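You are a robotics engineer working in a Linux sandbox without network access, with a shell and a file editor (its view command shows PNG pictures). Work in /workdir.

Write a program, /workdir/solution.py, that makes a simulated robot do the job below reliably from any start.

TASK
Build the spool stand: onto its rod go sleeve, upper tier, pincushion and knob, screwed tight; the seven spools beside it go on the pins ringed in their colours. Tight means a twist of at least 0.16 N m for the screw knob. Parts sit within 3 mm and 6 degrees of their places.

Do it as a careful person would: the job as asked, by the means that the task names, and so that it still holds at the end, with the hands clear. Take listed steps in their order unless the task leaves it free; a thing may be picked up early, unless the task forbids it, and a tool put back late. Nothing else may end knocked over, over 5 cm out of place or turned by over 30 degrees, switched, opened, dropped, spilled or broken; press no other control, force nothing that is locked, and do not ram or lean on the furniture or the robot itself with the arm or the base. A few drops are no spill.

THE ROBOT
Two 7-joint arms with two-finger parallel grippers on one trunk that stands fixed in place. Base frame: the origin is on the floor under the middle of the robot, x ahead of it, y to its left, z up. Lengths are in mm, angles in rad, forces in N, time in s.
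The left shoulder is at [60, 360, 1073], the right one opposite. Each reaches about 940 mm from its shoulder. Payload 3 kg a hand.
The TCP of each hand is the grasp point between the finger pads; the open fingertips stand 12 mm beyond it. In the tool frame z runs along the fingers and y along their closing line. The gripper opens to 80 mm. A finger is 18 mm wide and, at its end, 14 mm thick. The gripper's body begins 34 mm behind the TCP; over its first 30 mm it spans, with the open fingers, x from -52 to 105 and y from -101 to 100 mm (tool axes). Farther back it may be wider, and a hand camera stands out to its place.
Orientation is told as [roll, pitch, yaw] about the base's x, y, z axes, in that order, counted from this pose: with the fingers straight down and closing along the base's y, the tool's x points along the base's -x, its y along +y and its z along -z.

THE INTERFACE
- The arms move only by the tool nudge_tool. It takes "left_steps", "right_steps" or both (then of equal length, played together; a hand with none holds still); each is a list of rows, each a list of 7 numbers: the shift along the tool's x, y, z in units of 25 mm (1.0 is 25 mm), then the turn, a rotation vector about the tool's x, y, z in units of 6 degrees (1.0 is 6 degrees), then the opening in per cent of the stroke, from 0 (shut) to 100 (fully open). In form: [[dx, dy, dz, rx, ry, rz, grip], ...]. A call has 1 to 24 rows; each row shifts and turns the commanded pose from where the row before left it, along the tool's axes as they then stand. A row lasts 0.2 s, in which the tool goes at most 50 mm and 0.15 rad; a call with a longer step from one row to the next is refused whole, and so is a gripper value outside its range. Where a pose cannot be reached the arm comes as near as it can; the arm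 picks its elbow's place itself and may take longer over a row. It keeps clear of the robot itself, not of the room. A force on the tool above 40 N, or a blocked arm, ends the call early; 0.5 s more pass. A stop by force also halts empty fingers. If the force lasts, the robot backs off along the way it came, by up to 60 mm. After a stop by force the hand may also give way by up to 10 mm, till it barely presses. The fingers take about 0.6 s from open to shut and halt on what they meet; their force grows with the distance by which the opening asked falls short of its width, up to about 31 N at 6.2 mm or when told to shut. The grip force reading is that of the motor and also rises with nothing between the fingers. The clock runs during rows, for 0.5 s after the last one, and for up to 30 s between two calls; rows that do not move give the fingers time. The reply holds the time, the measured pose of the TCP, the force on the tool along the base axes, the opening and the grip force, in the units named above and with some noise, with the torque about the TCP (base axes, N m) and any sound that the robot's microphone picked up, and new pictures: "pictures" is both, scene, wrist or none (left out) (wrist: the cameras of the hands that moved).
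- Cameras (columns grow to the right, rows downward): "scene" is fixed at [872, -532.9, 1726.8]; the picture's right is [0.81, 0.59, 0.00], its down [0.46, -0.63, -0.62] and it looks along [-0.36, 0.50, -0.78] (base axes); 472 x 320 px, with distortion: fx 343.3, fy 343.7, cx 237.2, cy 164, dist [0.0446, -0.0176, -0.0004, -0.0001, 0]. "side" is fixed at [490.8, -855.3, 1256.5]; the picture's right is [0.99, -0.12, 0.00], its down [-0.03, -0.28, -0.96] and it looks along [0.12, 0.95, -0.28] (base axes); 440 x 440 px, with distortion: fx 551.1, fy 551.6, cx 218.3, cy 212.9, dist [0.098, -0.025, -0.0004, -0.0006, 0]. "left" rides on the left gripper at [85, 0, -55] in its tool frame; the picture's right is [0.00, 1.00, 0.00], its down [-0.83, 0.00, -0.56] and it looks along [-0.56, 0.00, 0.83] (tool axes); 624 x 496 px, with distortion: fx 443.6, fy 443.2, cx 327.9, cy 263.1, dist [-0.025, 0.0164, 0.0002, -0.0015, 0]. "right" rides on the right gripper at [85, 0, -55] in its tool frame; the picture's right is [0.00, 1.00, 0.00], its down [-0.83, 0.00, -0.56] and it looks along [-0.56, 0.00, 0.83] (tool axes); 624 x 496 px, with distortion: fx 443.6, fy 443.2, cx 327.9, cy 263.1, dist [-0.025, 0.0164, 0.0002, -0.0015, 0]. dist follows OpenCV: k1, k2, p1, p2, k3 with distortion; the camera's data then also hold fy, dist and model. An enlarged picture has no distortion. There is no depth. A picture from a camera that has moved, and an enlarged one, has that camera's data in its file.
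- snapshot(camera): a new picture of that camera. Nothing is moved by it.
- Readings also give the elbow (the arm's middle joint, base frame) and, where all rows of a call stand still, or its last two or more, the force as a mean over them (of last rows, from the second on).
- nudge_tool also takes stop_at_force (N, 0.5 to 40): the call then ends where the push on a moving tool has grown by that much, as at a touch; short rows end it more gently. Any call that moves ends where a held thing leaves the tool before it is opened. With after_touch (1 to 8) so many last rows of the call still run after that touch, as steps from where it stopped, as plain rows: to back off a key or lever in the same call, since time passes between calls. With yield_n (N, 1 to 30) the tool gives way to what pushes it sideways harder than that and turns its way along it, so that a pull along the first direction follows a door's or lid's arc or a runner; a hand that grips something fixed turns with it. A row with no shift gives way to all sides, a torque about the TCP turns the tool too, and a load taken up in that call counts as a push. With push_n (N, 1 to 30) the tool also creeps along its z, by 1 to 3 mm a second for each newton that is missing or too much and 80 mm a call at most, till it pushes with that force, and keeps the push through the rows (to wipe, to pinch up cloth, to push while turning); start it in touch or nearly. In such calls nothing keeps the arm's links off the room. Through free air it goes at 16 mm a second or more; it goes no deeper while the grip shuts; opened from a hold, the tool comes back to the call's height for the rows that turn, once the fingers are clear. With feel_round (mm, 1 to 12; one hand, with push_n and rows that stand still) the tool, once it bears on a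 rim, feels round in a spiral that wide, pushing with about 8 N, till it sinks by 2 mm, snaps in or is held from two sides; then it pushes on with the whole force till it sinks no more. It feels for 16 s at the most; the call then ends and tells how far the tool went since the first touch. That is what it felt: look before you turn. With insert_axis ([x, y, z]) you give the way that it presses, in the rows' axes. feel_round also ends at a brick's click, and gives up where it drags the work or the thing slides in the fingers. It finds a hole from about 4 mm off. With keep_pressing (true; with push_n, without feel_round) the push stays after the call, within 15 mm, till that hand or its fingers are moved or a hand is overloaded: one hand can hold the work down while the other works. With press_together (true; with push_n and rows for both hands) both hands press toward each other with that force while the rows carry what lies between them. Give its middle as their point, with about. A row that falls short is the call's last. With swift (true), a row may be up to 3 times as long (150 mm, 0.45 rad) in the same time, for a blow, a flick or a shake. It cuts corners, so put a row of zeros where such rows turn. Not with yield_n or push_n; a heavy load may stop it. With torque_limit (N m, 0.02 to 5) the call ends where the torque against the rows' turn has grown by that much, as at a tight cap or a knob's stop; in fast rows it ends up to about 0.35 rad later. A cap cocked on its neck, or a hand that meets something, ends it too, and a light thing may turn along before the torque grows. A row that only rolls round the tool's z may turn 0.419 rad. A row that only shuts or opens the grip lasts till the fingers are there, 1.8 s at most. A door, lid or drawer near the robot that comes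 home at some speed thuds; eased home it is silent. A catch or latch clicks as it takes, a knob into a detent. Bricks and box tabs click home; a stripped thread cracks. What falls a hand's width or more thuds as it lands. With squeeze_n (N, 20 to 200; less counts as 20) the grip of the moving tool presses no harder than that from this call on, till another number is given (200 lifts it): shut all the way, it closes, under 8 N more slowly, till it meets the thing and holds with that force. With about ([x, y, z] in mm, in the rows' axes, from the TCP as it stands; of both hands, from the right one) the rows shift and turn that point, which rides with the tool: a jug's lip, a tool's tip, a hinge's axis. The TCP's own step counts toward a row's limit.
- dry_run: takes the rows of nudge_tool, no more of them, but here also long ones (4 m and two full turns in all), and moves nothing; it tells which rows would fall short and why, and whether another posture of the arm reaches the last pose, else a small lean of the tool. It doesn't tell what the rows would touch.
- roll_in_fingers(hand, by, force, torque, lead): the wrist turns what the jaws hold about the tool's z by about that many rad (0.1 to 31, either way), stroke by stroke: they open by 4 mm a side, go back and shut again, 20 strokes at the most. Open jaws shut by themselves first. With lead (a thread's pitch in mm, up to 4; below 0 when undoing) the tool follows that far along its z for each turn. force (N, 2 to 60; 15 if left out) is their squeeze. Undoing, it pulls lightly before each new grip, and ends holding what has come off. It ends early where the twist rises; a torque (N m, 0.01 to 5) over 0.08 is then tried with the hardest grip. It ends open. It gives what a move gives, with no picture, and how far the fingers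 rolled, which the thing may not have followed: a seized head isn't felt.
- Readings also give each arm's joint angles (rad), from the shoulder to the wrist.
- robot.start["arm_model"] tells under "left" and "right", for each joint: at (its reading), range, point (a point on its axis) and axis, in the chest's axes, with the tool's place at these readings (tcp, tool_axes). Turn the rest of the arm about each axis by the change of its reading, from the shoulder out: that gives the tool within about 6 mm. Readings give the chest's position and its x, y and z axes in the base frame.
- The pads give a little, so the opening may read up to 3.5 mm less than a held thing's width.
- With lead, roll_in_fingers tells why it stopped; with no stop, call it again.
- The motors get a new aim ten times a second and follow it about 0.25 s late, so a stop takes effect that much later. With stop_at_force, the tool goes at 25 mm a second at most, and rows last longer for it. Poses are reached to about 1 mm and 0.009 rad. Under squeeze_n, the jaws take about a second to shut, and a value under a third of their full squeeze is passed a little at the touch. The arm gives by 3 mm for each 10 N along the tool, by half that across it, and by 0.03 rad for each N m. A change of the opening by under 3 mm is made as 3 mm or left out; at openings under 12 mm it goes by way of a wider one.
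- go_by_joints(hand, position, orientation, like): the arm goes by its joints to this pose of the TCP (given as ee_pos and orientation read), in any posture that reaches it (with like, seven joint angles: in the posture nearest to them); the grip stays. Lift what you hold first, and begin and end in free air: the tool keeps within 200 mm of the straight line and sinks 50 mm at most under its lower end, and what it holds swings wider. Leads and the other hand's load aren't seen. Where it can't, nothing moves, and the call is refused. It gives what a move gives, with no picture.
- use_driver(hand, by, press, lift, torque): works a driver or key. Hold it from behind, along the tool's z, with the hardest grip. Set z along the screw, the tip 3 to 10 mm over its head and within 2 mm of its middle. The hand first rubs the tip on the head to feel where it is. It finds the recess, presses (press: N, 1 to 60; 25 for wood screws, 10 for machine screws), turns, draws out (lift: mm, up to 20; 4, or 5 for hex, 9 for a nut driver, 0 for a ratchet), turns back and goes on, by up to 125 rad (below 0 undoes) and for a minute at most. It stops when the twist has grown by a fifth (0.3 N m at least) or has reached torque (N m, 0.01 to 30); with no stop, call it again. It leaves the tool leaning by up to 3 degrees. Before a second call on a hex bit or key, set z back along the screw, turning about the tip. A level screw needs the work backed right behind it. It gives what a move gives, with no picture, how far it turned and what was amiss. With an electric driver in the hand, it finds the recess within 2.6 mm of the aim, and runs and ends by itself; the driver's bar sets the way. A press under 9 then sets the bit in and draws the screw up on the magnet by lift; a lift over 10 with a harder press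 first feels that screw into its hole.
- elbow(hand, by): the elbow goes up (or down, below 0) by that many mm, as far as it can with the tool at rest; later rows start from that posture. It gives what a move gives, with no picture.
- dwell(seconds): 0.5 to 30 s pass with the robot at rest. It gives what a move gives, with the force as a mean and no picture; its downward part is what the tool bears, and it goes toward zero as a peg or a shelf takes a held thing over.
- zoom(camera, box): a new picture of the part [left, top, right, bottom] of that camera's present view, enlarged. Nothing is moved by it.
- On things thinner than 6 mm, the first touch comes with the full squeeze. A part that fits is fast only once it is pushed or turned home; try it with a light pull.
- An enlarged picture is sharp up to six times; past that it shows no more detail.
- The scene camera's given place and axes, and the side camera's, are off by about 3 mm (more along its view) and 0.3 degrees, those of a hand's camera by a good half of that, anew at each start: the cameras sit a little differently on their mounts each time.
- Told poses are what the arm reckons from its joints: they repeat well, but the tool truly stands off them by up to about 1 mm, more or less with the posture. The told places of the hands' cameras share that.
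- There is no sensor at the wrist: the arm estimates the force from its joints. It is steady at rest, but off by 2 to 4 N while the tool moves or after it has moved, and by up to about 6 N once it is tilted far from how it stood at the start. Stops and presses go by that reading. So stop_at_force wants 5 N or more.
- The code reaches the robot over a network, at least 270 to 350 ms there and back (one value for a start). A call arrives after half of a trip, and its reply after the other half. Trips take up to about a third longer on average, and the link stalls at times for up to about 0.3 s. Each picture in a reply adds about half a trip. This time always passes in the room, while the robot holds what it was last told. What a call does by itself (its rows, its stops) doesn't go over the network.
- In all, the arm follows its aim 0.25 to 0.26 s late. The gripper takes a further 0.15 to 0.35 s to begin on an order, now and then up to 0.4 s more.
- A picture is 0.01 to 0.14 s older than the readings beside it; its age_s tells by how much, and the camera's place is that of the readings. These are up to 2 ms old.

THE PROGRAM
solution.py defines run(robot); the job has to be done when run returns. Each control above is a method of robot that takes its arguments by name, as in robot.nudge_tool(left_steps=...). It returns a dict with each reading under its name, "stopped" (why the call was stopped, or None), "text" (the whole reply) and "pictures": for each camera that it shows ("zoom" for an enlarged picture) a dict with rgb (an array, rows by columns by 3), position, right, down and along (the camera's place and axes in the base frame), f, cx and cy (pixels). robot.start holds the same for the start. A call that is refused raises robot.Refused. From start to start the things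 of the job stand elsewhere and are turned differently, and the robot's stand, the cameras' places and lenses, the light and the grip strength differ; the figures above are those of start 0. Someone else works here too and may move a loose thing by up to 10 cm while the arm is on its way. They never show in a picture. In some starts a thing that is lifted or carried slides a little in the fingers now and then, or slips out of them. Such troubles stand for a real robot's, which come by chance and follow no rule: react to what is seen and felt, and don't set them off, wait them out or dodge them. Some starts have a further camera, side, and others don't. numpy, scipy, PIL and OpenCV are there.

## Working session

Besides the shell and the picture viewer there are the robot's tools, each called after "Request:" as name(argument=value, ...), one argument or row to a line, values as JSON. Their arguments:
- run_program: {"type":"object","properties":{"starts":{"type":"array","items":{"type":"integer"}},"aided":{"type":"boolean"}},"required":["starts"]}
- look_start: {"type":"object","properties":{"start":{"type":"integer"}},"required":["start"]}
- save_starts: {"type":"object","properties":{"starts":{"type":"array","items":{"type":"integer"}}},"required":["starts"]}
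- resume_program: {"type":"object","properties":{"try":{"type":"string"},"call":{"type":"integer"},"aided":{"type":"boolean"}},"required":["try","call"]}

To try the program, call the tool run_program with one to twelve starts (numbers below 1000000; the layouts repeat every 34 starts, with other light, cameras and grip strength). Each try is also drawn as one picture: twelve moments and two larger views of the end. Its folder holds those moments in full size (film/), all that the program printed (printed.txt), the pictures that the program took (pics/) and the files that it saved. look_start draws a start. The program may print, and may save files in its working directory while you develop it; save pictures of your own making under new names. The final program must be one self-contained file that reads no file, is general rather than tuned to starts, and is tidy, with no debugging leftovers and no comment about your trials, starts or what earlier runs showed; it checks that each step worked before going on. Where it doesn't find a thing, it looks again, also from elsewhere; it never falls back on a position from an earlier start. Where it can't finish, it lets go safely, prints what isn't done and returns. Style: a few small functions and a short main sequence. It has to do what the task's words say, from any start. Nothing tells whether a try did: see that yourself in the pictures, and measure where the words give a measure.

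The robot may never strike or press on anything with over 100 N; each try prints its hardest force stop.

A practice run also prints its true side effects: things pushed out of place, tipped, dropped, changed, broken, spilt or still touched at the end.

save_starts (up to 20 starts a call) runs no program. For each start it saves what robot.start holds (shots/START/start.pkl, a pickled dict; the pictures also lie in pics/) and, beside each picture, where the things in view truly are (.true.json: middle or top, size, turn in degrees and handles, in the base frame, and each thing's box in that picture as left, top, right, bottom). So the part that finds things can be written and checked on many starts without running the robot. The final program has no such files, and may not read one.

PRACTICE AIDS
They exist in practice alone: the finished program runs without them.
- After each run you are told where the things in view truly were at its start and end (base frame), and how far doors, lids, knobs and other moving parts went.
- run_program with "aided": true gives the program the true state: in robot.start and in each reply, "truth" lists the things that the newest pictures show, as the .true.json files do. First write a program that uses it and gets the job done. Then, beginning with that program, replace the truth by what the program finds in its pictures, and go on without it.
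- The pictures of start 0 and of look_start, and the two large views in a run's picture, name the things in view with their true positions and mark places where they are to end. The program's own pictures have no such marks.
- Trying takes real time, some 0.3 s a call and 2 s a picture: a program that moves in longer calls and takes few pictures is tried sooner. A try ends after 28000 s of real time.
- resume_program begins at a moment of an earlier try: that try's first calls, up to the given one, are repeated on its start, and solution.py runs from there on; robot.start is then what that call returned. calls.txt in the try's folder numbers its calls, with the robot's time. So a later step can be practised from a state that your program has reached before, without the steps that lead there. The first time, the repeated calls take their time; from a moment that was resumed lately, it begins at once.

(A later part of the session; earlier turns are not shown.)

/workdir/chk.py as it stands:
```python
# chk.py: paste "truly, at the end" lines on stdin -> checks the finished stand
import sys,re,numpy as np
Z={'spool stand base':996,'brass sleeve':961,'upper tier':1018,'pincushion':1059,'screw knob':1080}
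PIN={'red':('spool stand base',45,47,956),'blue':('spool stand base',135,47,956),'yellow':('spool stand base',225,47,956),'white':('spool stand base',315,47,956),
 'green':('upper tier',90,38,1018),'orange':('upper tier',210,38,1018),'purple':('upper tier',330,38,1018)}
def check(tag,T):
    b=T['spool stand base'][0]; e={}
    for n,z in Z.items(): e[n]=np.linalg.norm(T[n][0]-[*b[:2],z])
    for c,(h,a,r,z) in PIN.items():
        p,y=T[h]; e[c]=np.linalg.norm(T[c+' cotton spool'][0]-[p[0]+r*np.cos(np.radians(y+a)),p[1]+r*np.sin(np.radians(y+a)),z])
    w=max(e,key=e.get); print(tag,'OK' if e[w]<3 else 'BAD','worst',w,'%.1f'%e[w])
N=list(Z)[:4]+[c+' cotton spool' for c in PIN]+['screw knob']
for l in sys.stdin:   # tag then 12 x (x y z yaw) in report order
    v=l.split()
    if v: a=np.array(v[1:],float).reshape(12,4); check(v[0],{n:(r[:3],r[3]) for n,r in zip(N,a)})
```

View /workdir/runs/026_start222/film.png

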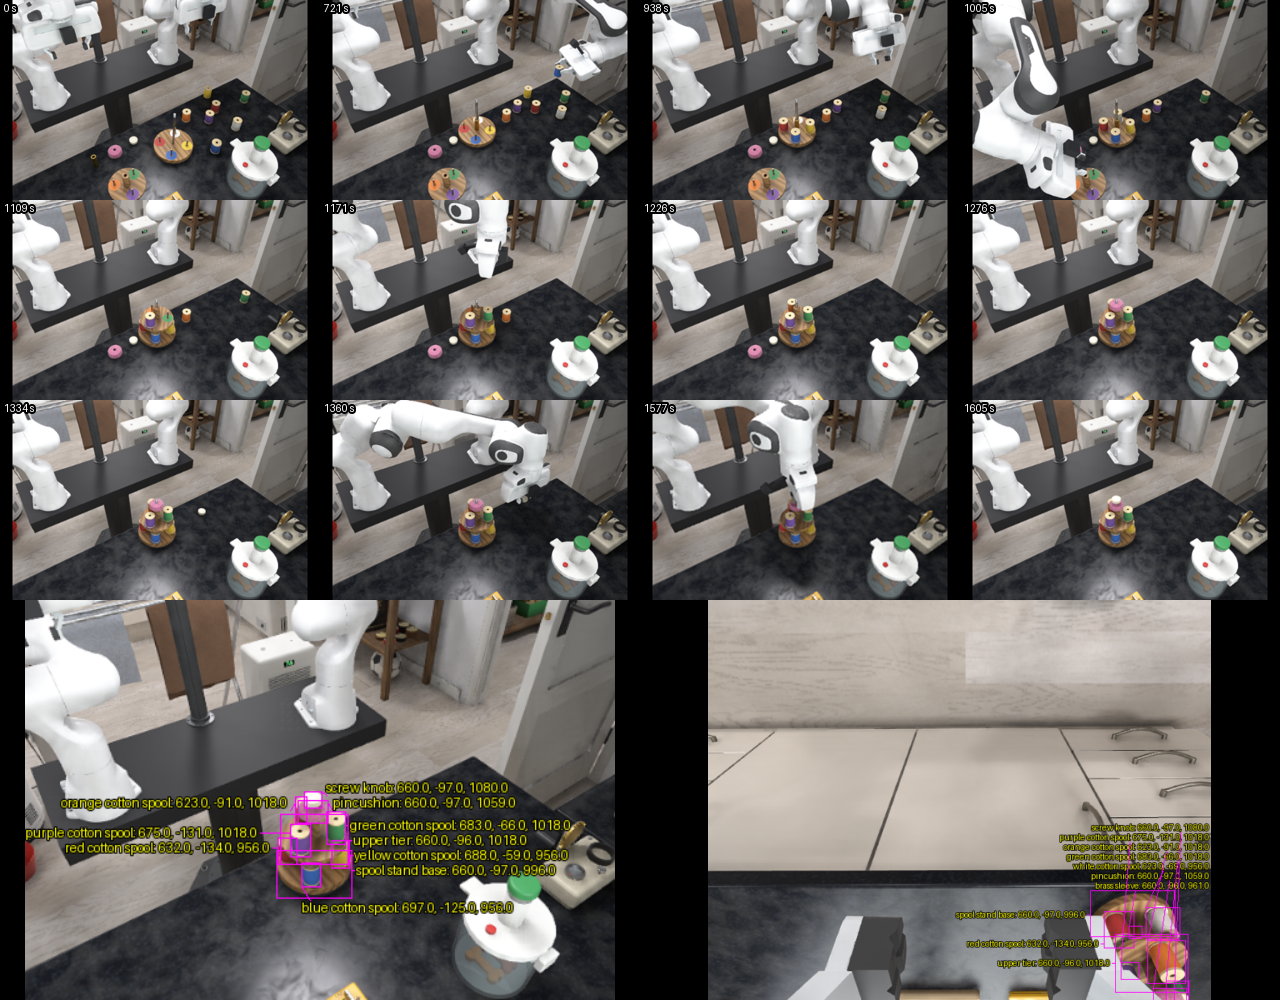

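Request:
run_program(
  starts=[204,205,209,212,227,228,229,230,233,234,236,237],
)

```text
start 204: the program ran to its end; ended at 1011 s after 391 calls; force stops 0; side effects: none; picture: runs/027_start204/film.png
truly, at the start (base frame, mm): spool stand base middle [690.0, 30.0, 996.0], turned -90.0 degrees; brass sleeve middle [565.0, -236.0, 937.0], turned -67.0 degrees; upper tier middle [697.0, -152.0, 940.0], turned -145.0 degrees; pincushion middle [658.0, -355.0, 921.0], turned -8.0 degrees; red cotton spool middle [597.0, 172.0, 932.0], turned -151.0 degrees; blue cotton spool middle [727.0, 160.0, 932.0], turned -106.0 degrees; yellow cotton spool middle [671.0, 282.0, 932.0], turned -108.0 degrees; white cotton spool middle [878.0, -5.0, 932.0], turned 139.0 degrees; green cotton spool middle [773.0, 237.0, 932.0], turned 57.0 degrees; orange cotton spool middle [579.0, 80.0, 932.0], turned -56.0 degrees; purple cotton spool middle [787.0, 141.0, 932.0], turned 72.0 degrees; screw knob middle [799.0, 47.0, 919.0], turned 61.0 degrees; tester contact middle [860.0, -166.0, 943.0], slid to -0.0 (shut 0.0, open 22.0); bobbin winder crank middle [825.0, 380.0, 961.0], turned to 0.0 degrees (shut 0.0, open 360.0); vacuum pump knob middle [920.0, 130.0, 1103.0], slid to -0.0 (shut 0.0, open 42.0); thread reel middle [870.0, -280.0, 936.0], turned -90.0 degrees
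truly, at the end (base frame, mm): spool stand base middle [691.0, 30.0, 996.0], turned -92.0 degrees; brass sleeve middle [690.0, 30.0, 961.0], turned -70.0 degrees; upper tier middle [691.0, 30.0, 1018.0], turned -147.0 degrees; pincushion middle [691.0, 30.0, 1059.0], turned -11.0 degrees; red cotton spool middle [723.0, -4.0, 956.0], turned -62.0 degrees; blue cotton spool middle [725.0, 62.0, 956.0], turned -126.0 degrees; yellow cotton spool middle [660.0, 64.0, 956.0], turned -110.0 degrees; white cotton spool middle [657.0, -2.0, 956.0], turned 115.0 degrees; green cotton spool middle [711.0, -1.0, 1018.0], turned 10.0 degrees; orange cotton spool middle [709.0, 64.0, 1018.0], turned -22.0 degrees; purple cotton spool middle [654.0, 29.0, 1018.0], turned 70.0 degrees; screw knob middle [691.0, 30.0, 1080.0], turned 75.0 degrees
truly, parts that move: tester contact slides from 0 (shut) to 22 (open) mm: -0 at the start, -0 to -0 on the way, -0 at the end; bobbin winder crank turns from 0 (shut) to 360 (open) degrees: 0 at the start, 0 to 0 on the way, 0 at the end; vacuum pump knob slides from 0 (shut) to 42 (open) mm: -0 at the start, -0 to -0 on the way, -0 at the end; vacuum treat jar lid turns from 0 (shut) to 100 (open) degrees: -0 at the start, -0 to -0 on the way, -0 at the end; vacuum release button slides from 0 (shut) to 3 (open) mm: -0 at the start, -0 to -0 on the way, -0 at the end; stud press lever turns from 0 (shut) to 42 (open) degrees: -0 at the start, -0 to -0 on the way, -0 at the end; winder bobbin cup turns from 0 (shut) to 360 (open) degrees: 0 at the start, 0 to 0 on the way, 0 at the end; thread drawer slides from 0 (shut) to 361 (open) mm: 0 at the start, 0 to 0 on the way, 0 at the end
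The stand is built and its knob is tight.

start 205: the program ran to its end; ended at 1116 s after 415 calls; force stops 0; side effects: none; picture: runs/027_start205/film.png
truly, at the start (base frame, mm): spool stand base middle [690.0, -70.0, 996.0], turned -90.0 degrees; brass sleeve middle [821.0, -28.0, 937.0], turned -167.0 degrees; upper tier middle [755.0, -243.0, 940.0], turned -86.0 degrees; pincushion middle [589.0, -214.0, 921.0], turned 168.0 degrees; red cotton spool middle [599.0, 85.0, 932.0], turned 2.0 degrees; blue cotton spool middle [738.0, 40.0, 932.0], turned -107.0 degrees; yellow cotton spool middle [563.0, 182.0, 932.0], turned 67.0 degrees; white cotton spool middle [775.0, 135.0, 932.0], turned -43.0 degrees; green cotton spool middle [772.0, 219.0, 932.0], turned 153.0 degrees; orange cotton spool middle [583.0, -129.0, 932.0], turned 135.0 degrees; purple cotton spool middle [713.0, 112.0, 932.0], turned -124.0 degrees; screw knob middle [643.0, -392.0, 919.0], turned 80.0 degrees; vacuum pump knob middle [920.0, 30.0, 1103.0], slid to -0.0 (shut 0.0, open 42.0); bobbin winder crank middle [825.0, 280.0, 961.0], turned to 0.0 degrees (shut 0.0, open 360.0); vacuum treat jar lid middle [918.0, 30.0, 1035.0], turned to -0.0 degrees (shut 0.0, open 100.0); vacuum release button middle [920.0, -8.0, 1035.0], slid to -0.0 (shut 0.0, open 3.0)
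truly, at the end (base frame, mm): spool stand base middle [683.0, -59.0, 996.0], turned -103.0 degrees; brass sleeve middle [684.0, -59.0, 961.0], turned 173.0 degrees; upper tier middle [684.0, -59.0, 1018.0], turned -54.0 degrees; pincushion middle [684.0, -59.0, 1059.0], turned 154.0 degrees; red cotton spool middle [708.0, -98.0, 956.0], turned 77.0 degrees; blue cotton spool middle [723.0, -34.0, 956.0], turned -149.0 degrees; yellow cotton spool middle [659.0, -19.0, 956.0], turned 33.0 degrees; white cotton spool middle [644.0, -83.0, 956.0], turned -55.0 degrees; green cotton spool middle [714.0, -36.0, 1018.0], turned 27.0 degrees; orange cotton spool middle [650.0, -43.0, 1018.0], turned 123.0 degrees; purple cotton spool middle [688.0, -96.0, 1018.0], turned -39.0 degrees; screw knob middle [683.0, -59.0, 1080.0], turned 66.0 degrees
truly, parts that move: vacuum pump knob slides from 0 (shut) to 42 (open) mm: -0 at the start, -0 to -0 on the way, -0 at the end; bobbin winder crank turns from 0 (shut) to 360 (open) degrees: 0 at the start, 0 to 0 on the way, 0 at the end; vacuum treat jar lid turns from 0 (shut) to 100 (open) degrees: -0 at the start, -0 to -0 on the way, -0 at the end; vacuum release button slides from 0 (shut) to 3 (open) mm: -0 at the start, -0 to -0 on the way, -0 at the end; tester contact slides from 0 (shut) to 22 (open) mm: -0 at the start, -0 to -0 on the way, -0 at the end; winder bobbin cup turns from 0 (shut) to 360 (open) degrees: 0 at the start, 0 to 0 on the way, 0 at the end; thread drawer slides from 0 (shut) to 361 (open) mm: 0 at the start, 0 to 0 on the way, 0 at the end
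Setback: the base seems to have been moved
The stand is built and its knob is tight.

start 209: the program ran to its end; ended at 1229 s after 449 calls; force stops 0; side effects: none; picture: runs/027_start209/film.png
truly, at the start (base frame, mm): spool stand base middle [777.0, -75.0, 996.0], turned 178.0 degrees; brass sleeve middle [663.0, -85.0, 937.0], turned 171.0 degrees; upper tier middle [623.0, -224.0, 940.0], turned 2.0 degrees; pincushion middle [745.0, -249.0, 921.0], turned 114.0 degrees; red cotton spool middle [635.0, 11.0, 932.0], turned 12.0 degrees; blue cotton spool middle [807.0, 35.0, 932.0], turned 32.0 degrees; yellow cotton spool middle [629.0, 256.0, 932.0], turned -96.0 degrees; white cotton spool middle [756.0, 101.0, 932.0], turned -116.0 degrees; green cotton spool middle [812.0, 160.0, 932.0], turned 159.0 degrees; orange cotton spool middle [574.0, -10.0, 932.0], turned 11.0 degrees; purple cotton spool middle [654.0, 74.0, 932.0], turned 70.0 degrees; screw knob middle [602.0, -127.0, 919.0], turned 48.0 degrees; bobbin winder crank middle [825.0, 280.0, 961.0], turned to 0.0 degrees (shut 0.0, open 360.0); vacuum pump knob middle [920.0, 30.0, 1103.0], slid to -0.0 (shut 0.0, open 42.0); winder bobbin cup middle [895.0, 245.0, 958.0], turned to 0.0 degrees (shut 0.0, open 360.0); vacuum treat jar lid middle [918.0, 30.0, 1035.0], turned to -0.0 degrees (shut 0.0, open 100.0)
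truly, at the end (base frame, mm): spool stand base middle [737.0, -91.0, 996.0], turned -157.0 degrees; brass sleeve middle [737.0, -91.0, 961.0], turned 177.0 degrees; upper tier middle [737.0, -91.0, 1018.0], turned -28.0 degrees; pincushion middle [737.0, -90.0, 1059.0], turned 120.0 degrees; red cotton spool middle [720.0, -134.0, 956.0], turned 19.0 degrees; blue cotton spool middle [780.0, -109.0, 956.0], turned 157.0 degrees; yellow cotton spool middle [755.0, -48.0, 956.0], turned 6.0 degrees; white cotton spool middle [694.0, -73.0, 956.0], turned -112.0 degrees; green cotton spool middle [754.0, -57.0, 1018.0], turned 74.0 degrees; orange cotton spool middle [698.0, -92.0, 1018.0], turned 2.0 degrees; purple cotton spool middle [756.0, -123.0, 1018.0], turned 31.0 degrees; screw knob middle [737.0, -91.0, 1080.0], turned 54.0 degrees
truly, parts that move: bobbin winder crank turns from 0 (shut) to 360 (open) degrees: 0 at the start, 0 to 0 on the way, 0 at the end; vacuum pump knob slides from 0 (shut) to 42 (open) mm: -0 at the start, -0 to -0 on the way, -0 at the end; winder bobbin cup turns from 0 (shut) to 360 (open) degrees: 0 at the start, 0 to 0 on the way, 0 at the end; vacuum treat jar lid turns from 0 (shut) to 100 (open) degrees: -0 at the start, -0 to -0 on the way, -0 at the end; tester contact slides from 0 (shut) to 22 (open) mm: -0 at the start, -0 to -0 on the way, -0 at the end; vacuum release button slides from 0 (shut) to 3 (open) mm: -0 at the start, -0 to -0 on the way, -0 at the end; thread drawer slides from 0 (shut) to 361 (open) mm: 0 at the start, 0 to 0 on the way, 0 at the end
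Setback: stopped in row 6 (left hand): the held thing left the tool; the commanded pose is now the measured one
The stand is built and its knob is tight.

start 212: the program ran to its end; ended at 1019 s after 395 calls; force stops 0; side effects: none; picture: runs/027_start212/film.png
truly, at the start (base frame, mm): spool stand base middle [643.0, -47.0, 996.0], turned -88.0 degrees; brass sleeve middle [723.0, -341.0, 937.0], turned 121.0 degrees; upper tier middle [745.0, -223.0, 940.0], turned -102.0 degrees; pincushion middle [590.0, -167.0, 921.0], turned -97.0 degrees; red cotton spool middle [605.0, 105.0, 932.0], turned -82.0 degrees; blue cotton spool middle [665.0, 58.0, 932.0], turned 177.0 degrees; yellow cotton spool middle [651.0, 185.0, 932.0], turned 158.0 degrees; white cotton spool middle [800.0, 143.0, 932.0], turned -7.0 degrees; green cotton spool middle [717.0, 250.0, 932.0], turned -8.0 degrees; orange cotton spool middle [595.0, 55.0, 932.0], turned 180.0 degrees; purple cotton spool middle [717.0, 76.0, 932.0], turned 175.0 degrees; screw knob middle [631.0, -313.0, 919.0], turned 84.0 degrees; bobbin winder crank middle [825.0, 280.0, 961.0], turned to 0.0 degrees (shut 0.0, open 360.0); tester contact middle [860.0, -266.0, 943.0], slid to -0.0 (shut 0.0, open 22.0); vacuum pump knob middle [920.0, 30.0, 1103.0], slid to -0.0 (shut 0.0, open 42.0)
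truly, at the end (base frame, mm): spool stand base middle [643.0, -47.0, 996.0], turned -88.0 degrees; brass sleeve middle [644.0, -47.0, 961.0], turned 151.0 degrees; upper tier middle [644.0, -46.0, 1018.0], turned -155.0 degrees; pincushion middle [644.0, -47.0, 1059.0], turned -112.0 degrees; red cotton spool middle [678.0, -78.0, 956.0], turned -37.0 degrees; blue cotton spool middle [675.0, -13.0, 956.0], turned -145.0 degrees; yellow cotton spool middle [609.0, -15.0, 956.0], turned 158.0 degrees; white cotton spool middle [612.0, -81.0, 956.0], turned -37.0 degrees; green cotton spool middle [660.0, -81.0, 1018.0], turned -37.0 degrees; orange cotton spool middle [665.0, -15.0, 1018.0], turned 174.0 degrees; purple cotton spool middle [606.0, -43.0, 1018.0], turned 149.0 degrees; screw knob middle [643.0, -47.0, 1080.0], turned 85.0 degrees
truly, parts that move: bobbin winder crank turns from 0 (shut) to 360 (open) degrees: 0 at the start, 0 to 0 on the way, 0 at the end; tester contact slides from 0 (shut) to 22 (open) mm: -0 at the start, -0 to -0 on the way, -0 at the end; vacuum pump knob slides from 0 (shut) to 42 (open) mm: -0 at the start, -0 to -0 on the way, -0 at the end; winder bobbin cup turns from 0 (shut) to 360 (open) degrees: 0 at the start, 0 to 0 on the way, 0 at the end; vacuum treat jar lid turns from 0 (shut) to 100 (open) degrees: -0 at the start, -0 to -0 on the way, -0 at the end; vacuum release button slides from 0 (shut) to 3 (open) mm: -0 at the start, -0 to -0 on the way, -0 at the end; thread drawer slides from 0 (shut) to 361 (open) mm: -0 at the start, -0 to -0 on the way, -0 at the end
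Setback: the white spool is not where it was
The stand is built and its knob is tight.

start 227: the program ran to its end; ended at 921 s after 349 calls; force stops 0; side effects: none; picture: runs/027_start227/film.png
truly, at the start (base frame, mm): spool stand base middle [640.0, 20.0, 996.0], turned 26.0 degrees; brass sleeve middle [598.0, 154.0, 937.0], turned 31.0 degrees; upper tier middle [733.0, -166.0, 940.0], turned -29.0 degrees; pincushion middle [593.0, -226.0, 921.0], turned -86.0 degrees; red cotton spool middle [656.0, 271.0, 932.0], turned 173.0 degrees; blue cotton spool middle [781.0, 173.0, 932.0], turned -135.0 degrees; yellow cotton spool middle [682.0, 410.0, 932.0], turned 3.0 degrees; white cotton spool middle [703.0, 159.0, 932.0], turned 92.0 degrees; green cotton spool middle [826.0, 270.0, 932.0], turned -99.0 degrees; orange cotton spool middle [549.0, 224.0, 932.0], turned -45.0 degrees; purple cotton spool middle [754.0, 256.0, 932.0], turned 114.0 degrees; screw knob middle [605.0, -144.0, 919.0], turned 175.0 degrees; tester contact middle [860.0, -166.0, 943.0], slid to -0.0 (shut 0.0, open 22.0); thread reel middle [870.0, -280.0, 936.0], turned -90.0 degrees; cell tester middle [880.0, -130.0, 926.0], turned -90.0 degrees; press stud middle [865.0, -325.0, 918.0], turned -90.0 degrees
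truly, at the end (base frame, mm): spool stand base middle [640.0, 20.0, 996.0], turned 25.0 degrees; brass sleeve middle [639.0, 20.0, 961.0], turned 52.0 degrees; upper tier middle [639.0, 19.0, 1018.0], turned -29.0 degrees; pincushion middle [639.0, 20.0, 1059.0], turned -87.0 degrees; red cotton spool middle [656.0, 63.0, 956.0], turned 155.0 degrees; blue cotton spool middle [595.0, 36.0, 956.0], turned -151.0 degrees; yellow cotton spool middle [624.0, -24.0, 956.0], turned 24.0 degrees; white cotton spool middle [683.0, 3.0, 956.0], turned 68.0 degrees; green cotton spool middle [657.0, 52.0, 1018.0], turned -122.0 degrees; orange cotton spool middle [601.0, 19.0, 1018.0], turned -61.0 degrees; purple cotton spool middle [659.0, -14.0, 1018.0], turned 97.0 degrees; screw knob middle [640.0, 20.0, 1080.0], turned 152.0 degrees
truly, parts that move: tester contact slides from 0 (shut) to 22 (open) mm: -0 at the start, -0 to -0 on the way, -0 at the end; bobbin winder crank turns from 0 (shut) to 360 (open) degrees: 0 at the start, 0 to 0 on the way, 0 at the end; vacuum pump knob slides from 0 (shut) to 42 (open) mm: -0 at the start, -0 to -0 on the way, -0 at the end; vacuum treat jar lid turns from 0 (shut) to 100 (open) degrees: -0 at the start, -0 to -0 on the way, -0 at the end; vacuum release button slides from 0 (shut) to 3 (open) mm: -0 at the start, -0 to -0 on the way, -0 at the end; stud press lever turns from 0 (shut) to 42 (open) degrees: -0 at the start, -0 to -0 on the way, -0 at the end; thread drawer slides from 0 (shut) to 361 (open) mm: 0 at the start, 0 to 0 on the way, 0 at the end; winder bobbin cup turns from 0 (shut) to 360 (open) degrees: 0 at the start, 0 to 0 on the way, 0 at the end
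The stand is built and its knob is tight.

start 228: the program ran to its end; ended at 1121 s after 429 calls; force stops 0; side effects: none; picture: runs/027_start228/film.png
truly, at the start (base frame, mm): spool stand base middle [764.0, 14.0, 996.0], turned 96.0 degrees; brass sleeve middle [583.0, -115.0, 937.0], turned -143.0 degrees; upper tier middle [726.0, -184.0, 940.0], turned -114.0 degrees; pincushion middle [642.0, -58.0, 921.0], turned 97.0 degrees; red cotton spool middle [589.0, 197.0, 932.0], turned -60.0 degrees; blue cotton spool middle [625.0, 24.0, 932.0], turned -12.0 degrees; yellow cotton spool middle [665.0, 361.0, 932.0], turned -34.0 degrees; white cotton spool middle [775.0, 255.0, 932.0], turned 117.0 degrees; green cotton spool middle [705.0, 210.0, 932.0], turned -138.0 degrees; orange cotton spool middle [566.0, 28.0, 932.0], turned -179.0 degrees; purple cotton spool middle [719.0, 129.0, 932.0], turned -65.0 degrees; screw knob middle [602.0, -294.0, 919.0], turned 70.0 degrees; bobbin winder crank middle [825.0, 330.0, 961.0], turned to 0.0 degrees (shut 0.0, open 360.0); tester contact middle [860.0, -216.0, 943.0], slid to -0.0 (shut 0.0, open 22.0); vacuum pump knob middle [920.0, 80.0, 1103.0], slid to -0.0 (shut 0.0, open 42.0); winder bobbin cup middle [895.0, 295.0, 958.0], turned to 0.0 degrees (shut 0.0, open 360.0)
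truly, at the end (base frame, mm): spool stand base middle [727.0, 34.0, 996.0], turned 95.0 degrees; brass sleeve middle [727.0, 34.0, 961.0], turned -137.0 degrees; upper tier middle [727.0, 34.0, 1018.0], turned -145.0 degrees; pincushion middle [727.0, 33.0, 1059.0], turned 94.0 degrees; red cotton spool middle [691.0, 63.0, 956.0], turned -68.0 degrees; blue cotton spool middle [698.0, -3.0, 956.0], turned -7.0 degrees; yellow cotton spool middle [763.0, 4.0, 956.0], turned -52.0 degrees; white cotton spool middle [757.0, 69.0, 956.0], turned 63.0 degrees; green cotton spool middle [749.0, 3.0, 1018.0], turned -44.0 degrees; orange cotton spool middle [743.0, 69.0, 1018.0], turned -122.0 degrees; purple cotton spool middle [689.0, 30.0, 1018.0], turned -1.0 degrees; screw knob middle [727.0, 34.0, 1080.0], turned 70.0 degrees
truly, parts that move: bobbin winder crank turns from 0 (shut) to 360 (open) degrees: 0 at the start, 0 to 0 on the way, 0 at the end; tester contact slides from 0 (shut) to 22 (open) mm: -0 at the start, -0 to -0 on the way, -0 at the end; vacuum pump knob slides from 0 (shut) to 42 (open) mm: -0 at the start, -0 to -0 on the way, -0 at the end; winder bobbin cup turns from 0 (shut) to 360 (open) degrees: 0 at the start, 0 to 0 on the way, 0 at the end; vacuum treat jar lid turns from 0 (shut) to 100 (open) degrees: -0 at the start, -0 to -0 on the way, -0 at the end; vacuum release button slides from 0 (shut) to 3 (open) mm: -0 at the start, -0 to -0 on the way, -0 at the end; stud press lever turns from 0 (shut) to 42 (open) degrees: -0 at the start, -0 to -0 on the way, -0 at the end; thread drawer slides from 0 (shut) to 361 (open) mm: 0 at the start, 0 to 0 on the way, 0 at the end
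Setback: the red spool is not where it was
The stand is built and its knob is tight.

start 229: the program ran to its end; ended at 1002 s after 379 calls; force stops 0; side effects: none; picture: runs/027_start229/film.png
truly, at the start (base frame, mm): spool stand base middle [673.0, -74.0, 996.0], turned 179.0 degrees; brass sleeve middle [772.0, 63.0, 937.0], turned -71.0 degrees; upper tier middle [700.0, -319.0, 940.0], turned -156.0 degrees; pincushion middle [690.0, -193.0, 921.0], turned -2.0 degrees; red cotton spool middle [576.0, 110.0, 932.0], turned 179.0 degrees; blue cotton spool middle [719.0, 94.0, 932.0], turned 160.0 degrees; yellow cotton spool middle [677.0, 302.0, 932.0], turned -44.0 degrees; white cotton spool middle [781.0, 126.0, 932.0], turned 18.0 degrees; green cotton spool middle [623.0, 227.0, 932.0], turned -70.0 degrees; orange cotton spool middle [588.0, 34.0, 932.0], turned -150.0 degrees; purple cotton spool middle [654.0, 46.0, 932.0], turned 22.0 degrees; screw knob middle [580.0, -288.0, 919.0], turned 3.0 degrees; tester contact middle [860.0, -266.0, 943.0], slid to -0.0 (shut 0.0, open 22.0); bobbin winder crank middle [825.0, 280.0, 961.0], turned to 0.0 degrees (shut 0.0, open 360.0); cell tester middle [880.0, -230.0, 926.0], turned -90.0 degrees; thread reel middle [870.0, -380.0, 936.0], turned -90.0 degrees
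truly, at the end (base frame, mm): spool stand base middle [672.0, -74.0, 996.0], turned 177.0 degrees; brass sleeve middle [672.0, -74.0, 961.0], turned -73.0 degrees; upper tier middle [672.0, -74.0, 1018.0], turned -158.0 degrees; pincushion middle [673.0, -74.0, 1059.0], turned -64.0 degrees; red cotton spool middle [638.0, -106.0, 956.0], turned 178.0 degrees; blue cotton spool middle [704.0, -110.0, 956.0], turned -127.0 degrees; yellow cotton spool middle [706.0, -42.0, 956.0], turned -46.0 degrees; white cotton spool middle [641.0, -40.0, 956.0], turned 17.0 degrees; green cotton spool middle [686.0, -110.0, 1018.0], turned -11.0 degrees; orange cotton spool middle [695.0, -44.0, 1018.0], turned -91.0 degrees; purple cotton spool middle [634.0, -69.0, 1018.0], turned 50.0 degrees; screw knob middle [672.0, -74.0, 1080.0], turned 2.0 degrees
truly, parts that move: tester contact slides from 0 (shut) to 22 (open) mm: -0 at the start, -0 to -0 on the way, -0 at the end; bobbin winder crank turns from 0 (shut) to 360 (open) degrees: 0 at the start, 0 to 0 on the way, 0 at the end; vacuum pump knob slides from 0 (shut) to 42 (open) mm: -0 at the start, -0 to -0 on the way, -0 at the end; vacuum treat jar lid turns from 0 (shut) to 100 (open) degrees: -0 at the start, -0 to -0 on the way, -0 at the end; winder bobbin cup turns from 0 (shut) to 360 (open) degrees: 0 at the start, 0 to 0 on the way, 0 at the end; vacuum release button slides from 0 (shut) to 3 (open) mm: -0 at the start, -0 to -0 on the way, -0 at the end; thread drawer slides from 0 (shut) to 361 (open) mm: 0 at the start, 0 to 0 on the way, 0 at the end; button drawer slides from 0 (shut) to 361 (open) mm: 0 at the start, 0 to 0 on the way, 0 at the end
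The stand is built and its knob is tight.

start 230: the program ran to its end; ended at 1432 s after 506 calls; force stops 0; side effects: none; picture: runs/027_start230/film.png
truly, at the start (base frame, mm): spool stand base middle [687.0, -8.0, 996.0], turned -8.0 degrees; brass sleeve middle [828.0, 30.0, 937.0], turned -97.0 degrees; upper tier middle [727.0, -169.0, 940.0], turned -92.0 degrees; pincushion middle [750.0, -298.0, 921.0], turned 110.0 degrees; red cotton spool middle [589.0, 131.0, 932.0], turned -46.0 degrees; blue cotton spool middle [744.0, 109.0, 932.0], turned -165.0 degrees; yellow cotton spool middle [592.0, 219.0, 932.0], turned 4.0 degrees; white cotton spool middle [780.0, 194.0, 932.0], turned -176.0 degrees; green cotton spool middle [580.0, 277.0, 932.0], turned 57.0 degrees; orange cotton spool middle [574.0, 17.0, 932.0], turned 70.0 degrees; purple cotton spool middle [708.0, 184.0, 932.0], turned 17.0 degrees; screw knob middle [624.0, -229.0, 919.0], turned 93.0 degrees; bobbin winder crank middle [825.0, 330.0, 961.0], turned to 0.0 degrees (shut 0.0, open 360.0); vacuum pump knob middle [920.0, 80.0, 1103.0], slid to -0.0 (shut 0.0, open 42.0); vacuum treat jar lid middle [918.0, 80.0, 1035.0], turned to -0.0 degrees (shut 0.0, open 100.0); winder bobbin cup middle [895.0, 295.0, 958.0], turned to 0.0 degrees (shut 0.0, open 360.0)
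truly, at the end (base frame, mm): spool stand base middle [679.0, 3.0, 996.0], turned -18.0 degrees; brass sleeve middle [679.0, 3.0, 961.0], turned -82.0 degrees; upper tier middle [679.0, 3.0, 1018.0], turned -158.0 degrees; pincushion middle [679.0, 3.0, 1059.0], turned 98.0 degrees; red cotton spool middle [720.0, 24.0, 956.0], turned -87.0 degrees; blue cotton spool middle [658.0, 45.0, 956.0], turned 145.0 degrees; yellow cotton spool middle [638.0, -18.0, 956.0], turned -38.0 degrees; white cotton spool middle [701.0, -38.0, 956.0], turned -135.0 degrees; green cotton spool middle [693.0, -32.0, 1018.0], turned 143.0 degrees; orange cotton spool middle [702.0, 33.0, 1018.0], turned -42.0 degrees; purple cotton spool middle [642.0, 9.0, 1018.0], turned 5.0 degrees; screw knob middle [679.0, 3.0, 1080.0], turned 82.0 degrees
truly, parts that move: bobbin winder crank turns from 0 (shut) to 360 (open) degrees: 0 at the start, 0 to 0 on the way, 0 at the end; vacuum pump knob slides from 0 (shut) to 42 (open) mm: -0 at the start, -0 to -0 on the way, -0 at the end; vacuum treat jar lid turns from 0 (shut) to 100 (open) degrees: -0 at the start, -0 to -0 on the way, -0 at the end; winder bobbin cup turns from 0 (shut) to 360 (open) degrees: 0 at the start, 0 to 0 on the way, 0 at the end; vacuum release button slides from 0 (shut) to 3 (open) mm: -0 at the start, -0 to -0 on the way, -0 at the end; stud press lever turns from 0 (shut) to 42 (open) degrees: -0 at the start, -0 to -0 on the way, -0 at the end; tester contact slides from 0 (shut) to 22 (open) mm: -0 at the start, -0 to -0 on the way, -0 at the end; thread drawer slides from 0 (shut) to 361 (open) mm: 0 at the start, 0 to 0 on the way, 0 at the end
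Setback: the yellow spool is not where it was
Setback: the yellow spool does not go onto its seat
Setback: the base is not where it was
The stand is built and its knob is tight.

start 233: the program ran to its end; ended at 1214 s after 437 calls; force stops 0; side effects: none; picture: runs/027_start233/film.png
truly, at the start (base frame, mm): spool stand base middle [753.0, 29.0, 996.0], turned -91.0 degrees; brass sleeve middle [657.0, -37.0, 937.0], turned 74.0 degrees; upper tier middle [735.0, -243.0, 940.0], turned -112.0 degrees; pincushion middle [615.0, 39.0, 921.0], turned -144.0 degrees; red cotton spool middle [683.0, 194.0, 932.0], turned 55.0 degrees; blue cotton spool middle [693.0, 137.0, 932.0], turned 120.0 degrees; yellow cotton spool middle [752.0, 251.0, 932.0], turned 52.0 degrees; white cotton spool middle [764.0, 160.0, 932.0], turned -159.0 degrees; green cotton spool middle [818.0, 241.0, 932.0], turned -125.0 degrees; orange cotton spool middle [600.0, 158.0, 932.0], turned 23.0 degrees; purple cotton spool middle [675.0, 278.0, 932.0], turned -58.0 degrees; screw knob middle [886.0, -33.0, 919.0], turned -60.0 degrees; bobbin winder crank middle [875.0, 380.0, 961.0], turned to 0.0 degrees (shut 0.0, open 360.0)
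truly, at the end (base frame, mm): spool stand base middle [714.0, 49.0, 996.0], turned -101.0 degrees; brass sleeve middle [714.0, 49.0, 961.0], turned 49.0 degrees; upper tier middle [714.0, 49.0, 1018.0], turned -145.0 degrees; pincushion middle [714.0, 49.0, 1059.0], turned -132.0 degrees; red cotton spool middle [740.0, 11.0, 956.0], turned 75.0 degrees; blue cotton spool middle [753.0, 75.0, 956.0], turned 118.0 degrees; yellow cotton spool middle [688.0, 88.0, 956.0], turned 50.0 degrees; white cotton spool middle [675.0, 23.0, 956.0], turned -79.0 degrees; green cotton spool middle [736.0, 19.0, 1018.0], turned -151.0 degrees; orange cotton spool middle [730.0, 84.0, 1018.0], turned 79.0 degrees; purple cotton spool middle [676.0, 46.0, 1018.0], turned -61.0 degrees; screw knob middle [714.0, 49.0, 1080.0], turned -108.0 degrees
truly, parts that move: bobbin winder crank turns from 0 (shut) to 360 (open) degrees: 0 at the start, 0 to 0 on the way, 0 at the end; vacuum pump knob slides from 0 (shut) to 42 (open) mm: -0 at the start, -0 to -0 on the way, -0 at the end; vacuum treat jar lid turns from 0 (shut) to 100 (open) degrees: -0 at the start, -0 to -0 on the way, -0 at the end; vacuum release button slides from 0 (shut) to 3 (open) mm: -0 at the start, -0 to -0 on the way, -0 at the end; tester contact slides from 0 (shut) to 22 (open) mm: -0 at the start, -0 to -0 on the way, -0 at the end; thread drawer slides from 0 (shut) to 361 (open) mm: 0 at the start, 0 to 0 on the way, 0 at the end; winder bobbin cup turns from 0 (shut) to 360 (open) degrees: 0 at the start, 0 to 0 on the way, 0 at the end
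The stand is built and its knob is tight.

start 234: the program ran to its end; ended at 916 s after 340 calls; force stops 0; side effects: none; picture: runs/027_start234/film.png
truly, at the start (base frame, mm): spool stand base middle [763.0, -215.0, 996.0], turned -11.0 degrees; brass sleeve middle [676.0, -383.0, 937.0], turned 126.0 degrees; upper tier middle [791.0, -401.0, 940.0], turned 82.0 degrees; pincushion middle [670.0, -483.0, 921.0], turned -67.0 degrees; red cotton spool middle [617.0, 31.0, 932.0], turned -108.0 degrees; blue cotton spool middle [798.0, -89.0, 932.0], turned 24.0 degrees; yellow cotton spool middle [605.0, 203.0, 932.0], turned 162.0 degrees; white cotton spool middle [862.0, -96.0, 932.0], turned -1.0 degrees; green cotton spool middle [709.0, 174.0, 932.0], turned 56.0 degrees; orange cotton spool middle [732.0, -97.0, 932.0], turned -36.0 degrees; purple cotton spool middle [778.0, -2.0, 932.0], turned -132.0 degrees; screw knob middle [636.0, -222.0, 919.0], turned 3.0 degrees; bobbin winder crank middle [875.0, 180.0, 961.0], turned to 0.0 degrees (shut 0.0, open 360.0); winder bobbin cup middle [945.0, 145.0, 958.0], turned to 0.0 degrees (shut 0.0, open 360.0); vacuum pump knob middle [970.0, -70.0, 1103.0], slid to -0.0 (shut 0.0, open 42.0); vacuum treat jar lid middle [968.0, -70.0, 1035.0], turned to -0.0 degrees (shut 0.0, open 100.0)
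truly, at the end (base frame, mm): spool stand base middle [763.0, -215.0, 996.0], turned -12.0 degrees; brass sleeve middle [763.0, -215.0, 961.0], turned 135.0 degrees; upper tier middle [763.0, -215.0, 1018.0], turned 74.0 degrees; pincushion middle [763.0, -215.0, 1059.0], turned -68.0 degrees; red cotton spool middle [802.0, -189.0, 956.0], turned -18.0 degrees; blue cotton spool middle [737.0, -176.0, 956.0], turned 24.0 degrees; yellow cotton spool middle [725.0, -241.0, 956.0], turned 155.0 degrees; white cotton spool middle [789.0, -254.0, 956.0], turned 73.0 degrees; green cotton spool middle [726.0, -204.0, 1018.0], turned 55.0 degrees; orange cotton spool middle [773.0, -252.0, 1018.0], turned -75.0 degrees; purple cotton spool middle [791.0, -189.0, 1018.0], turned -118.0 degrees; screw knob middle [763.0, -215.0, 1080.0], turned 2.0 degrees
truly, parts that move: bobbin winder crank turns from 0 (shut) to 360 (open) degrees: 0 at the start, 0 to 0 on the way, 0 at the end; winder bobbin cup turns from 0 (shut) to 360 (open) degrees: 0 at the start, 0 to 0 on the way, 0 at the end; vacuum pump knob slides from 0 (shut) to 42 (open) mm: -0 at the start, -0 to -0 on the way, -0 at the end; vacuum treat jar lid turns from 0 (shut) to 100 (open) degrees: -0 at the start, -0 to -0 on the way, -0 at the end; vacuum release button slides from 0 (shut) to 3 (open) mm: -0 at the start, -0 to -0 on the way, -0 at the end; tester contact slides from 0 (shut) to 22 (open) mm: -0 at the start, -0 to -0 on the way, -0 at the end; thread drawer slides from 0 (shut) to 361 (open) mm: 0 at the start, 0 to 0 on the way, 0 at the end; button drawer slides from 0 (shut) to 361 (open) mm: 0 at the start, 0 to 0 on the way, 0 at the end
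The stand is built and its knob is tight.

start 236: the program ran to its end; ended at 1820 s after 699 calls; force stops 0; side effects: none; picture: runs/027_start236/film.png
truly, at the start (base frame, mm): spool stand base middle [794.0, 80.0, 996.0], turned 107.0 degrees; brass sleeve middle [771.0, -87.0, 937.0], turned -18.0 degrees; upper tier middle [683.0, -111.0, 940.0], turned -95.0 degrees; pincushion middle [782.0, -245.0, 921.0], turned 150.0 degrees; red cotton spool middle [610.0, 265.0, 932.0], turned -67.0 degrees; blue cotton spool middle [624.0, 192.0, 932.0], turned 144.0 degrees; yellow cotton spool middle [749.0, 210.0, 932.0], turned 171.0 degrees; white cotton spool middle [870.0, 219.0, 932.0], turned -122.0 degrees; green cotton spool middle [679.0, 339.0, 932.0], turned 155.0 degrees; orange cotton spool middle [644.0, 64.0, 932.0], turned 35.0 degrees; purple cotton spool middle [695.0, 222.0, 932.0], turned 179.0 degrees; screw knob middle [716.0, -255.0, 919.0], turned -4.0 degrees; bobbin winder crank middle [875.0, 430.0, 961.0], turned to 0.0 degrees (shut 0.0, open 360.0); vacuum pump knob middle [970.0, 180.0, 1103.0], slid to -0.0 (shut 0.0, open 42.0)
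truly, at the end (base frame, mm): spool stand base middle [752.0, 76.0, 996.0], turned 107.0 degrees; brass sleeve middle [753.0, 76.0, 961.0], turned -16.0 degrees; upper tier middle [752.0, 76.0, 1018.0], turned -140.0 degrees; pincushion middle [752.0, 76.0, 1059.0], turned 150.0 degrees; red cotton spool middle [711.0, 98.0, 956.0], turned -73.0 degrees; blue cotton spool middle [730.0, 35.0, 956.0], turned 153.0 degrees; yellow cotton spool middle [793.0, 54.0, 956.0], turned -97.0 degrees; white cotton spool middle [774.0, 118.0, 956.0], turned -146.0 degrees; green cotton spool middle [776.0, 47.0, 1018.0], turned -127.0 degrees; orange cotton spool middle [765.0, 112.0, 1018.0], turned 88.0 degrees; purple cotton spool middle [715.0, 69.0, 1018.0], turned -174.0 degrees; screw knob middle [871.0, 15.0, 926.0], turned 114.0 degrees
truly, parts that move: bobbin winder crank turns from 0 (shut) to 360 (open) degrees: 0 at the start, 0 to 0 on the way, 0 at the end; vacuum pump knob slides from 0 (shut) to 42 (open) mm: -0 at the start, -0 to -0 on the way, -0 at the end; vacuum treat jar lid turns from 0 (shut) to 100 (open) degrees: -0 at the start, -0 to -0 on the way, -0 at the end; vacuum release button slides from 0 (shut) to 3 (open) mm: -0 at the start, -0 to -0 on the way, -0 at the end; stud press lever turns from 0 (shut) to 42 (open) degrees: -0 at the start, -0 to -0 on the way, -0 at the end; tester contact slides from 0 (shut) to 22 (open) mm: -0 at the start, -0 to -0 on the way, -0 at the end; thread drawer slides from 0 (shut) to 361 (open) mm: 0 at the start, 0 to 0 on the way, 0 at the end; winder bobbin cup turns from 0 (shut) to 360 (open) degrees: 0 at the start, 0 to 0 on the way, 0 at the end
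Setback: the fingers missed the orange spool
Setback: the knob sits askew in the fingers
Setback: the knob does not run down its thread
Setback: there is no way to mount the knob
Setback: there is no way to mount the knob
Setback: there is no way to mount the knob
Setback: there is no way to mount the knob
Setback: there is no way to mount the knob
Not done: the knob is not mounted; the knob is not known to be tight

start 237: the program ran to its end; ended at 1112 s after 413 calls; force stops 0; side effects: none; picture: runs/027_start237/film.png
truly, at the start (base frame, mm): spool stand base middle [729.0, -5.0, 996.0], turned -90.0 degrees; brass sleeve middle [587.0, 67.0, 937.0], turned 55.0 degrees; upper tier middle [707.0, -229.0, 940.0], turned -119.0 degrees; pincushion middle [585.0, -86.0, 921.0], turned 92.0 degrees; red cotton spool middle [678.0, 226.0, 932.0], turned -89.0 degrees; blue cotton spool middle [735.0, 97.0, 932.0], turned 83.0 degrees; yellow cotton spool middle [582.0, 194.0, 932.0], turned 20.0 degrees; white cotton spool middle [697.0, 159.0, 932.0], turned 74.0 degrees; green cotton spool middle [606.0, 327.0, 932.0], turned 36.0 degrees; orange cotton spool middle [588.0, 121.0, 932.0], turned -85.0 degrees; purple cotton spool middle [645.0, 136.0, 932.0], turned -94.0 degrees; screw knob middle [570.0, -254.0, 919.0], turned 92.0 degrees; bobbin winder crank middle [825.0, 330.0, 961.0], turned to 0.0 degrees (shut 0.0, open 360.0); winder bobbin cup middle [895.0, 295.0, 958.0], turned to 0.0 degrees (shut 0.0, open 360.0); vacuum pump knob middle [920.0, 80.0, 1103.0], slid to -0.0 (shut 0.0, open 42.0); tester contact middle [860.0, -216.0, 943.0], slid to -0.0 (shut 0.0, open 22.0)
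truly, at the end (base frame, mm): spool stand base middle [696.0, -24.0, 996.0], turned -93.0 degrees; brass sleeve middle [696.0, -24.0, 961.0], turned 51.0 degrees; upper tier middle [696.0, -24.0, 1018.0], turned -149.0 degrees; pincushion middle [696.0, -25.0, 1059.0], turned 91.0 degrees; red cotton spool middle [727.0, -60.0, 956.0], turned -89.0 degrees; blue cotton spool middle [730.0, 7.0, 956.0], turned 49.0 degrees; yellow cotton spool middle [665.0, 10.0, 956.0], turned 20.0 degrees; white cotton spool middle [661.0, -56.0, 956.0], turned 76.0 degrees; green cotton spool middle [715.0, -57.0, 1018.0], turned 96.0 degrees; orange cotton spool middle [714.0, 9.0, 1018.0], turned -43.0 degrees; purple cotton spool middle [658.0, -26.0, 1018.0], turned -95.0 degrees; screw knob middle [696.0, -24.0, 1080.0], turned 92.0 degrees
truly, parts that move: bobbin winder crank turns from 0 (shut) to 360 (open) degrees: 0 at the start, 0 to 0 on the way, 0 at the end; winder bobbin cup turns from 0 (shut) to 360 (open) degrees: 0 at the start, 0 to 0 on the way, 0 at the end; vacuum pump knob slides from 0 (shut) to 42 (open) mm: -0 at the start, -0 to -0 on the way, -0 at the end; tester contact slides from 0 (shut) to 22 (open) mm: -0 at the start, -0 to -0 on the way, -0 at the end; vacuum treat jar lid turns from 0 (shut) to 100 (open) degrees: -0 at the start, -0 to -0 on the way, -0 at the end; vacuum release button slides from 0 (shut) to 3 (open) mm: -0 at the start, -0 to -0 on the way, -0 at the end; thread drawer slides from 0 (shut) to 361 (open) mm: 0 at the start, 0 to 0 on the way, 0 at the end; bulb cupboard door turns from 0 (shut) to 92 (open) degrees: 0 at the start, 0 to 0 on the way, 0 at the end
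Setback: the blue spool is not where it was
The stand is built and its knob is tight.
```

```bash
cd /workdir && export OMP_NUM_THREADS=1; cp solution.py final_027.py; python chk.py <<'E'
204 691 30 996 -92 690 30 961 0 691 30 1018 -147 691 30 1059 0 723 -4 956 0 725 62 956 0 660 64 956 0 657 -2 956 0 711 -1 1018 0 709 64 1018 0 654 29 1018 0 691 30 1080 0
205 683 -59 996 -103 684 -59 961 0 684 -59 1018 -54 684 -59 1059 0 708 -98 956 0 723 -34 956 0 659 -19 956 0 644 -83 956 0 714 -36 1018 0 650 -43 1018 0 688 -96 1018 0 683 -59 1080 0
209 737 -91 996 -157 737 -91 961 0 737 -91 1018 -28 737 -90 1059 0 720 -134 956 0 780 -109 956 0 755 -48 956 0 694 -73 956 0 754 -57 1018 0 698 -92 1018 0 756 -123 1018 0 737 -91 1080 0
212 643 -47 996 -88 644 -47 961 0 644 -46 1018 -155 644 -47 1059 0 678 -78 956 0 675 -13 956 0 609 -15 956 0 612 -81 956 0 660 -81 1018 0 665 -15 1018 0 606 -43 1018 0 643 -47 1080 0
227 640 20 996 25 639 20 961 0 639 19 1018 -29 639 20 1059 0 656 63 956 0 595 36 956 0 624 -24 956 0 683 3 956 0 657 52 1018 0 601 19 1018 0 659 -14 1018 0 640 20 1080 0
228 727 34 996 95 727 34 961 0 727 34 1018 -145 727 33 1059 0 691 63 956 0 698 -3 956 0 763 4 956 0 757 69 956 0 749 3 1018 0 743 69 1018 0 689 30 1018 0 727 34 1080 0
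229 672 -74 996 177 672 -74 961 0 672 -74 1018 -158 673 -74 1059 0 638 -106 956 0 704 -110 956 0 706 -42 956 0 641 -40 956 0 686 -110 1018 0 695 -44 1018 0 634 -69 1018 0 672 -74 1080 0
230 679 3 996 -18 679 3 961 0 679 3 1018 -158 679 3 1059 0 720 24 956 0 658 45 956 0 638 -18 956 0 701 -38 956 0 693 -32 1018 0 702 33 1018 0 642 9 1018 0 679 3 1080 0
233 714 49 996 -101 714 49 961 0 714 49 1018 -145 714 49 1059 0 740 11 956 0 753 75 956 0 688 88 956 0 675 23 956 0 736 19 1018 0 730 84 1018 0 676 46 1018 0 714 49 1080 0
234 763 -215 996 -12 763 -215 961 0 763 -215 1018 74 763 -215 1059 0 802 -189 956 0 737 -176 956 0 725 -241 956 0 789 -254 956 0 726 -204 1018 0 773 -252 1018 0 791 -189 1018 0 763 -215 1080 0
236 752 76 996 107 753 76 961 0 752 76 1018 -140 752 76 1059 0 711 98 956 0 730 35 956 0 793 54 956 0 774 118 956 0 776 47 1018 0 765 112 1018 0 715 69 1018 0 871 15 926 0
237 696 -24 996 -93 696 -24 961 0 696 -24 1018 -149 696 -25 1059 0 727 -60 956 0 730 7 956 0 665 10 956 0 661 -56 956 0 715 -57 1018 0 714 9 1018 0 658 -26 1018 0 696 -24 1080 0
E
sed -n '395,530p' runs/027_start236/calls.txt | awk '{printf "%s:%s ", $1, substr($4,1,4)}'; echo; ls runs/027_start236/pics | grep png | sed -n '1,400p' | awk -F_ '$1>=395 && $1<=530' | tr '\n' ' '; ls runs/027_start236/film
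```

```text
204 OK worst purple 1.4
205 OK worst white 1.2
209 OK worst purple 1.2
212 OK worst upper tier 1.4
227 OK worst white 1.5
228 OK worst blue 1.6
229 OK worst blue 1.2
230 OK worst white 1.1
233 OK worst green 1.1
234 OK worst yellow 1.5
236 BAD worst screw knob 204.0
237 OK worst purple 1.3
395:nudg 396:nudg 397:nudg 398:nudg 399:nudg 400:go_b 401:snap 402:nudg 403:nudg 404:snap 405:nudg 406:nudg 407:nudg 408:nudg 409:nudg 410:nudg 411:nudg 412:nudg 413:nudg 414:nudg 415:nudg 416:nudg 417:nudg 418:nudg 419:nudg 420:nudg 421:nudg 422:nudg 423:nudg 424:nudg 425:nudg 426:nudg 427:go_b 428:snap 429:nudg 430:nudg 431:snap 432:nudg 433:nudg 434:nudg 435:nudg 436:nudg 437:nudg 438:nudg 439:nudg 440:snap 441:nudg 442:nudg 443:nudg 444:nudg 445:nudg 446:nudg 447:nudg 448:nudg 449:go_b 450:snap 451:nudg 452:nudg 453:snap 454:nudg 455:nudg 456:nudg 457:nudg 458:nudg 459:nudg 460:nudg 461:nudg 462:nudg 463:nudg 464:nudg 465:nudg 466:nudg 467:snap 468:nudg 469:nudg 470:nudg 471:nudg 472:nudg 473:nudg 474:go_b 475:snap 476:nudg 477:nudg 478:nudg 479:nudg 480:nudg 481:nudg 482:nudg 483:nudg 484:nudg 485:nudg 486:nudg 487:nudg 488:nudg 489:nudg 490:nudg 491:nudg 492:go_b 493:nudg 494:nudg 495:nudg 496:nudg 497:nudg 498:nudg 499:nudg 500:nudg 501:nudg 502:nudg 503:go_b 504:snap 505:nudg 506:nudg 507:snap 508:nudg 509:nudg 510:nudg 511:nudg 512:nudg 513:nudg 514:nudg 515:nudg 516:nudg 517:nudg 518:nudg 519:nudg 520:nudg 521:nudg 522:nudg 523:nudg 524:nudg 525:nudg 526:roll 527:roll 528:roll 529:roll 530:roll 
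397_left.png 397_scene.png 400_scene.png 402_left.png 402_scene.png 411_left.png 411_scene.png 414_scene.png 417_scene.png 419_right.png 419_scene.png 424_right.png 424_scene.png 427_right.png 427_scene.png 438_right.png 438_scene.png 441_scene.png 444_scene.png 446_right.png 446_scene.png 453_scene.png 455_right.png 455_scene.png 460_right.png 460_scene.png 463_scene.png 466_scene.png 468_left.png 468_scene.png 473_left.png 473_scene.png 476_left.png 476_scene.png 480_scene.png 488_scene.png 490_left.png 490_scene.png 492_left.png 492_scene.png 494_left.png 494_scene.png 496_left.png 496_scene.png 498_left.png 498_scene.png 500_left.png 500_scene.png 502_left.png 502_scene.png 507_right.png 507_scene.png 509_right.png 509_scene.png 511_right.png 511_scene.png 513_right.png 513_scene.png 517_scene.png 520_scene.png 522_left.png 522_scene.png 527_left.png 527_scene.png 530_left.png 530_scene.png 00_0s.png
01_1188s.png
02_1388s.png
03_1527s.png
04_1576s.png
05_1630s.png
06_1671s.png
07_1722s.png
08_1737s.png
09_1750s.png
10_1773s.png
11_1820s.png
```

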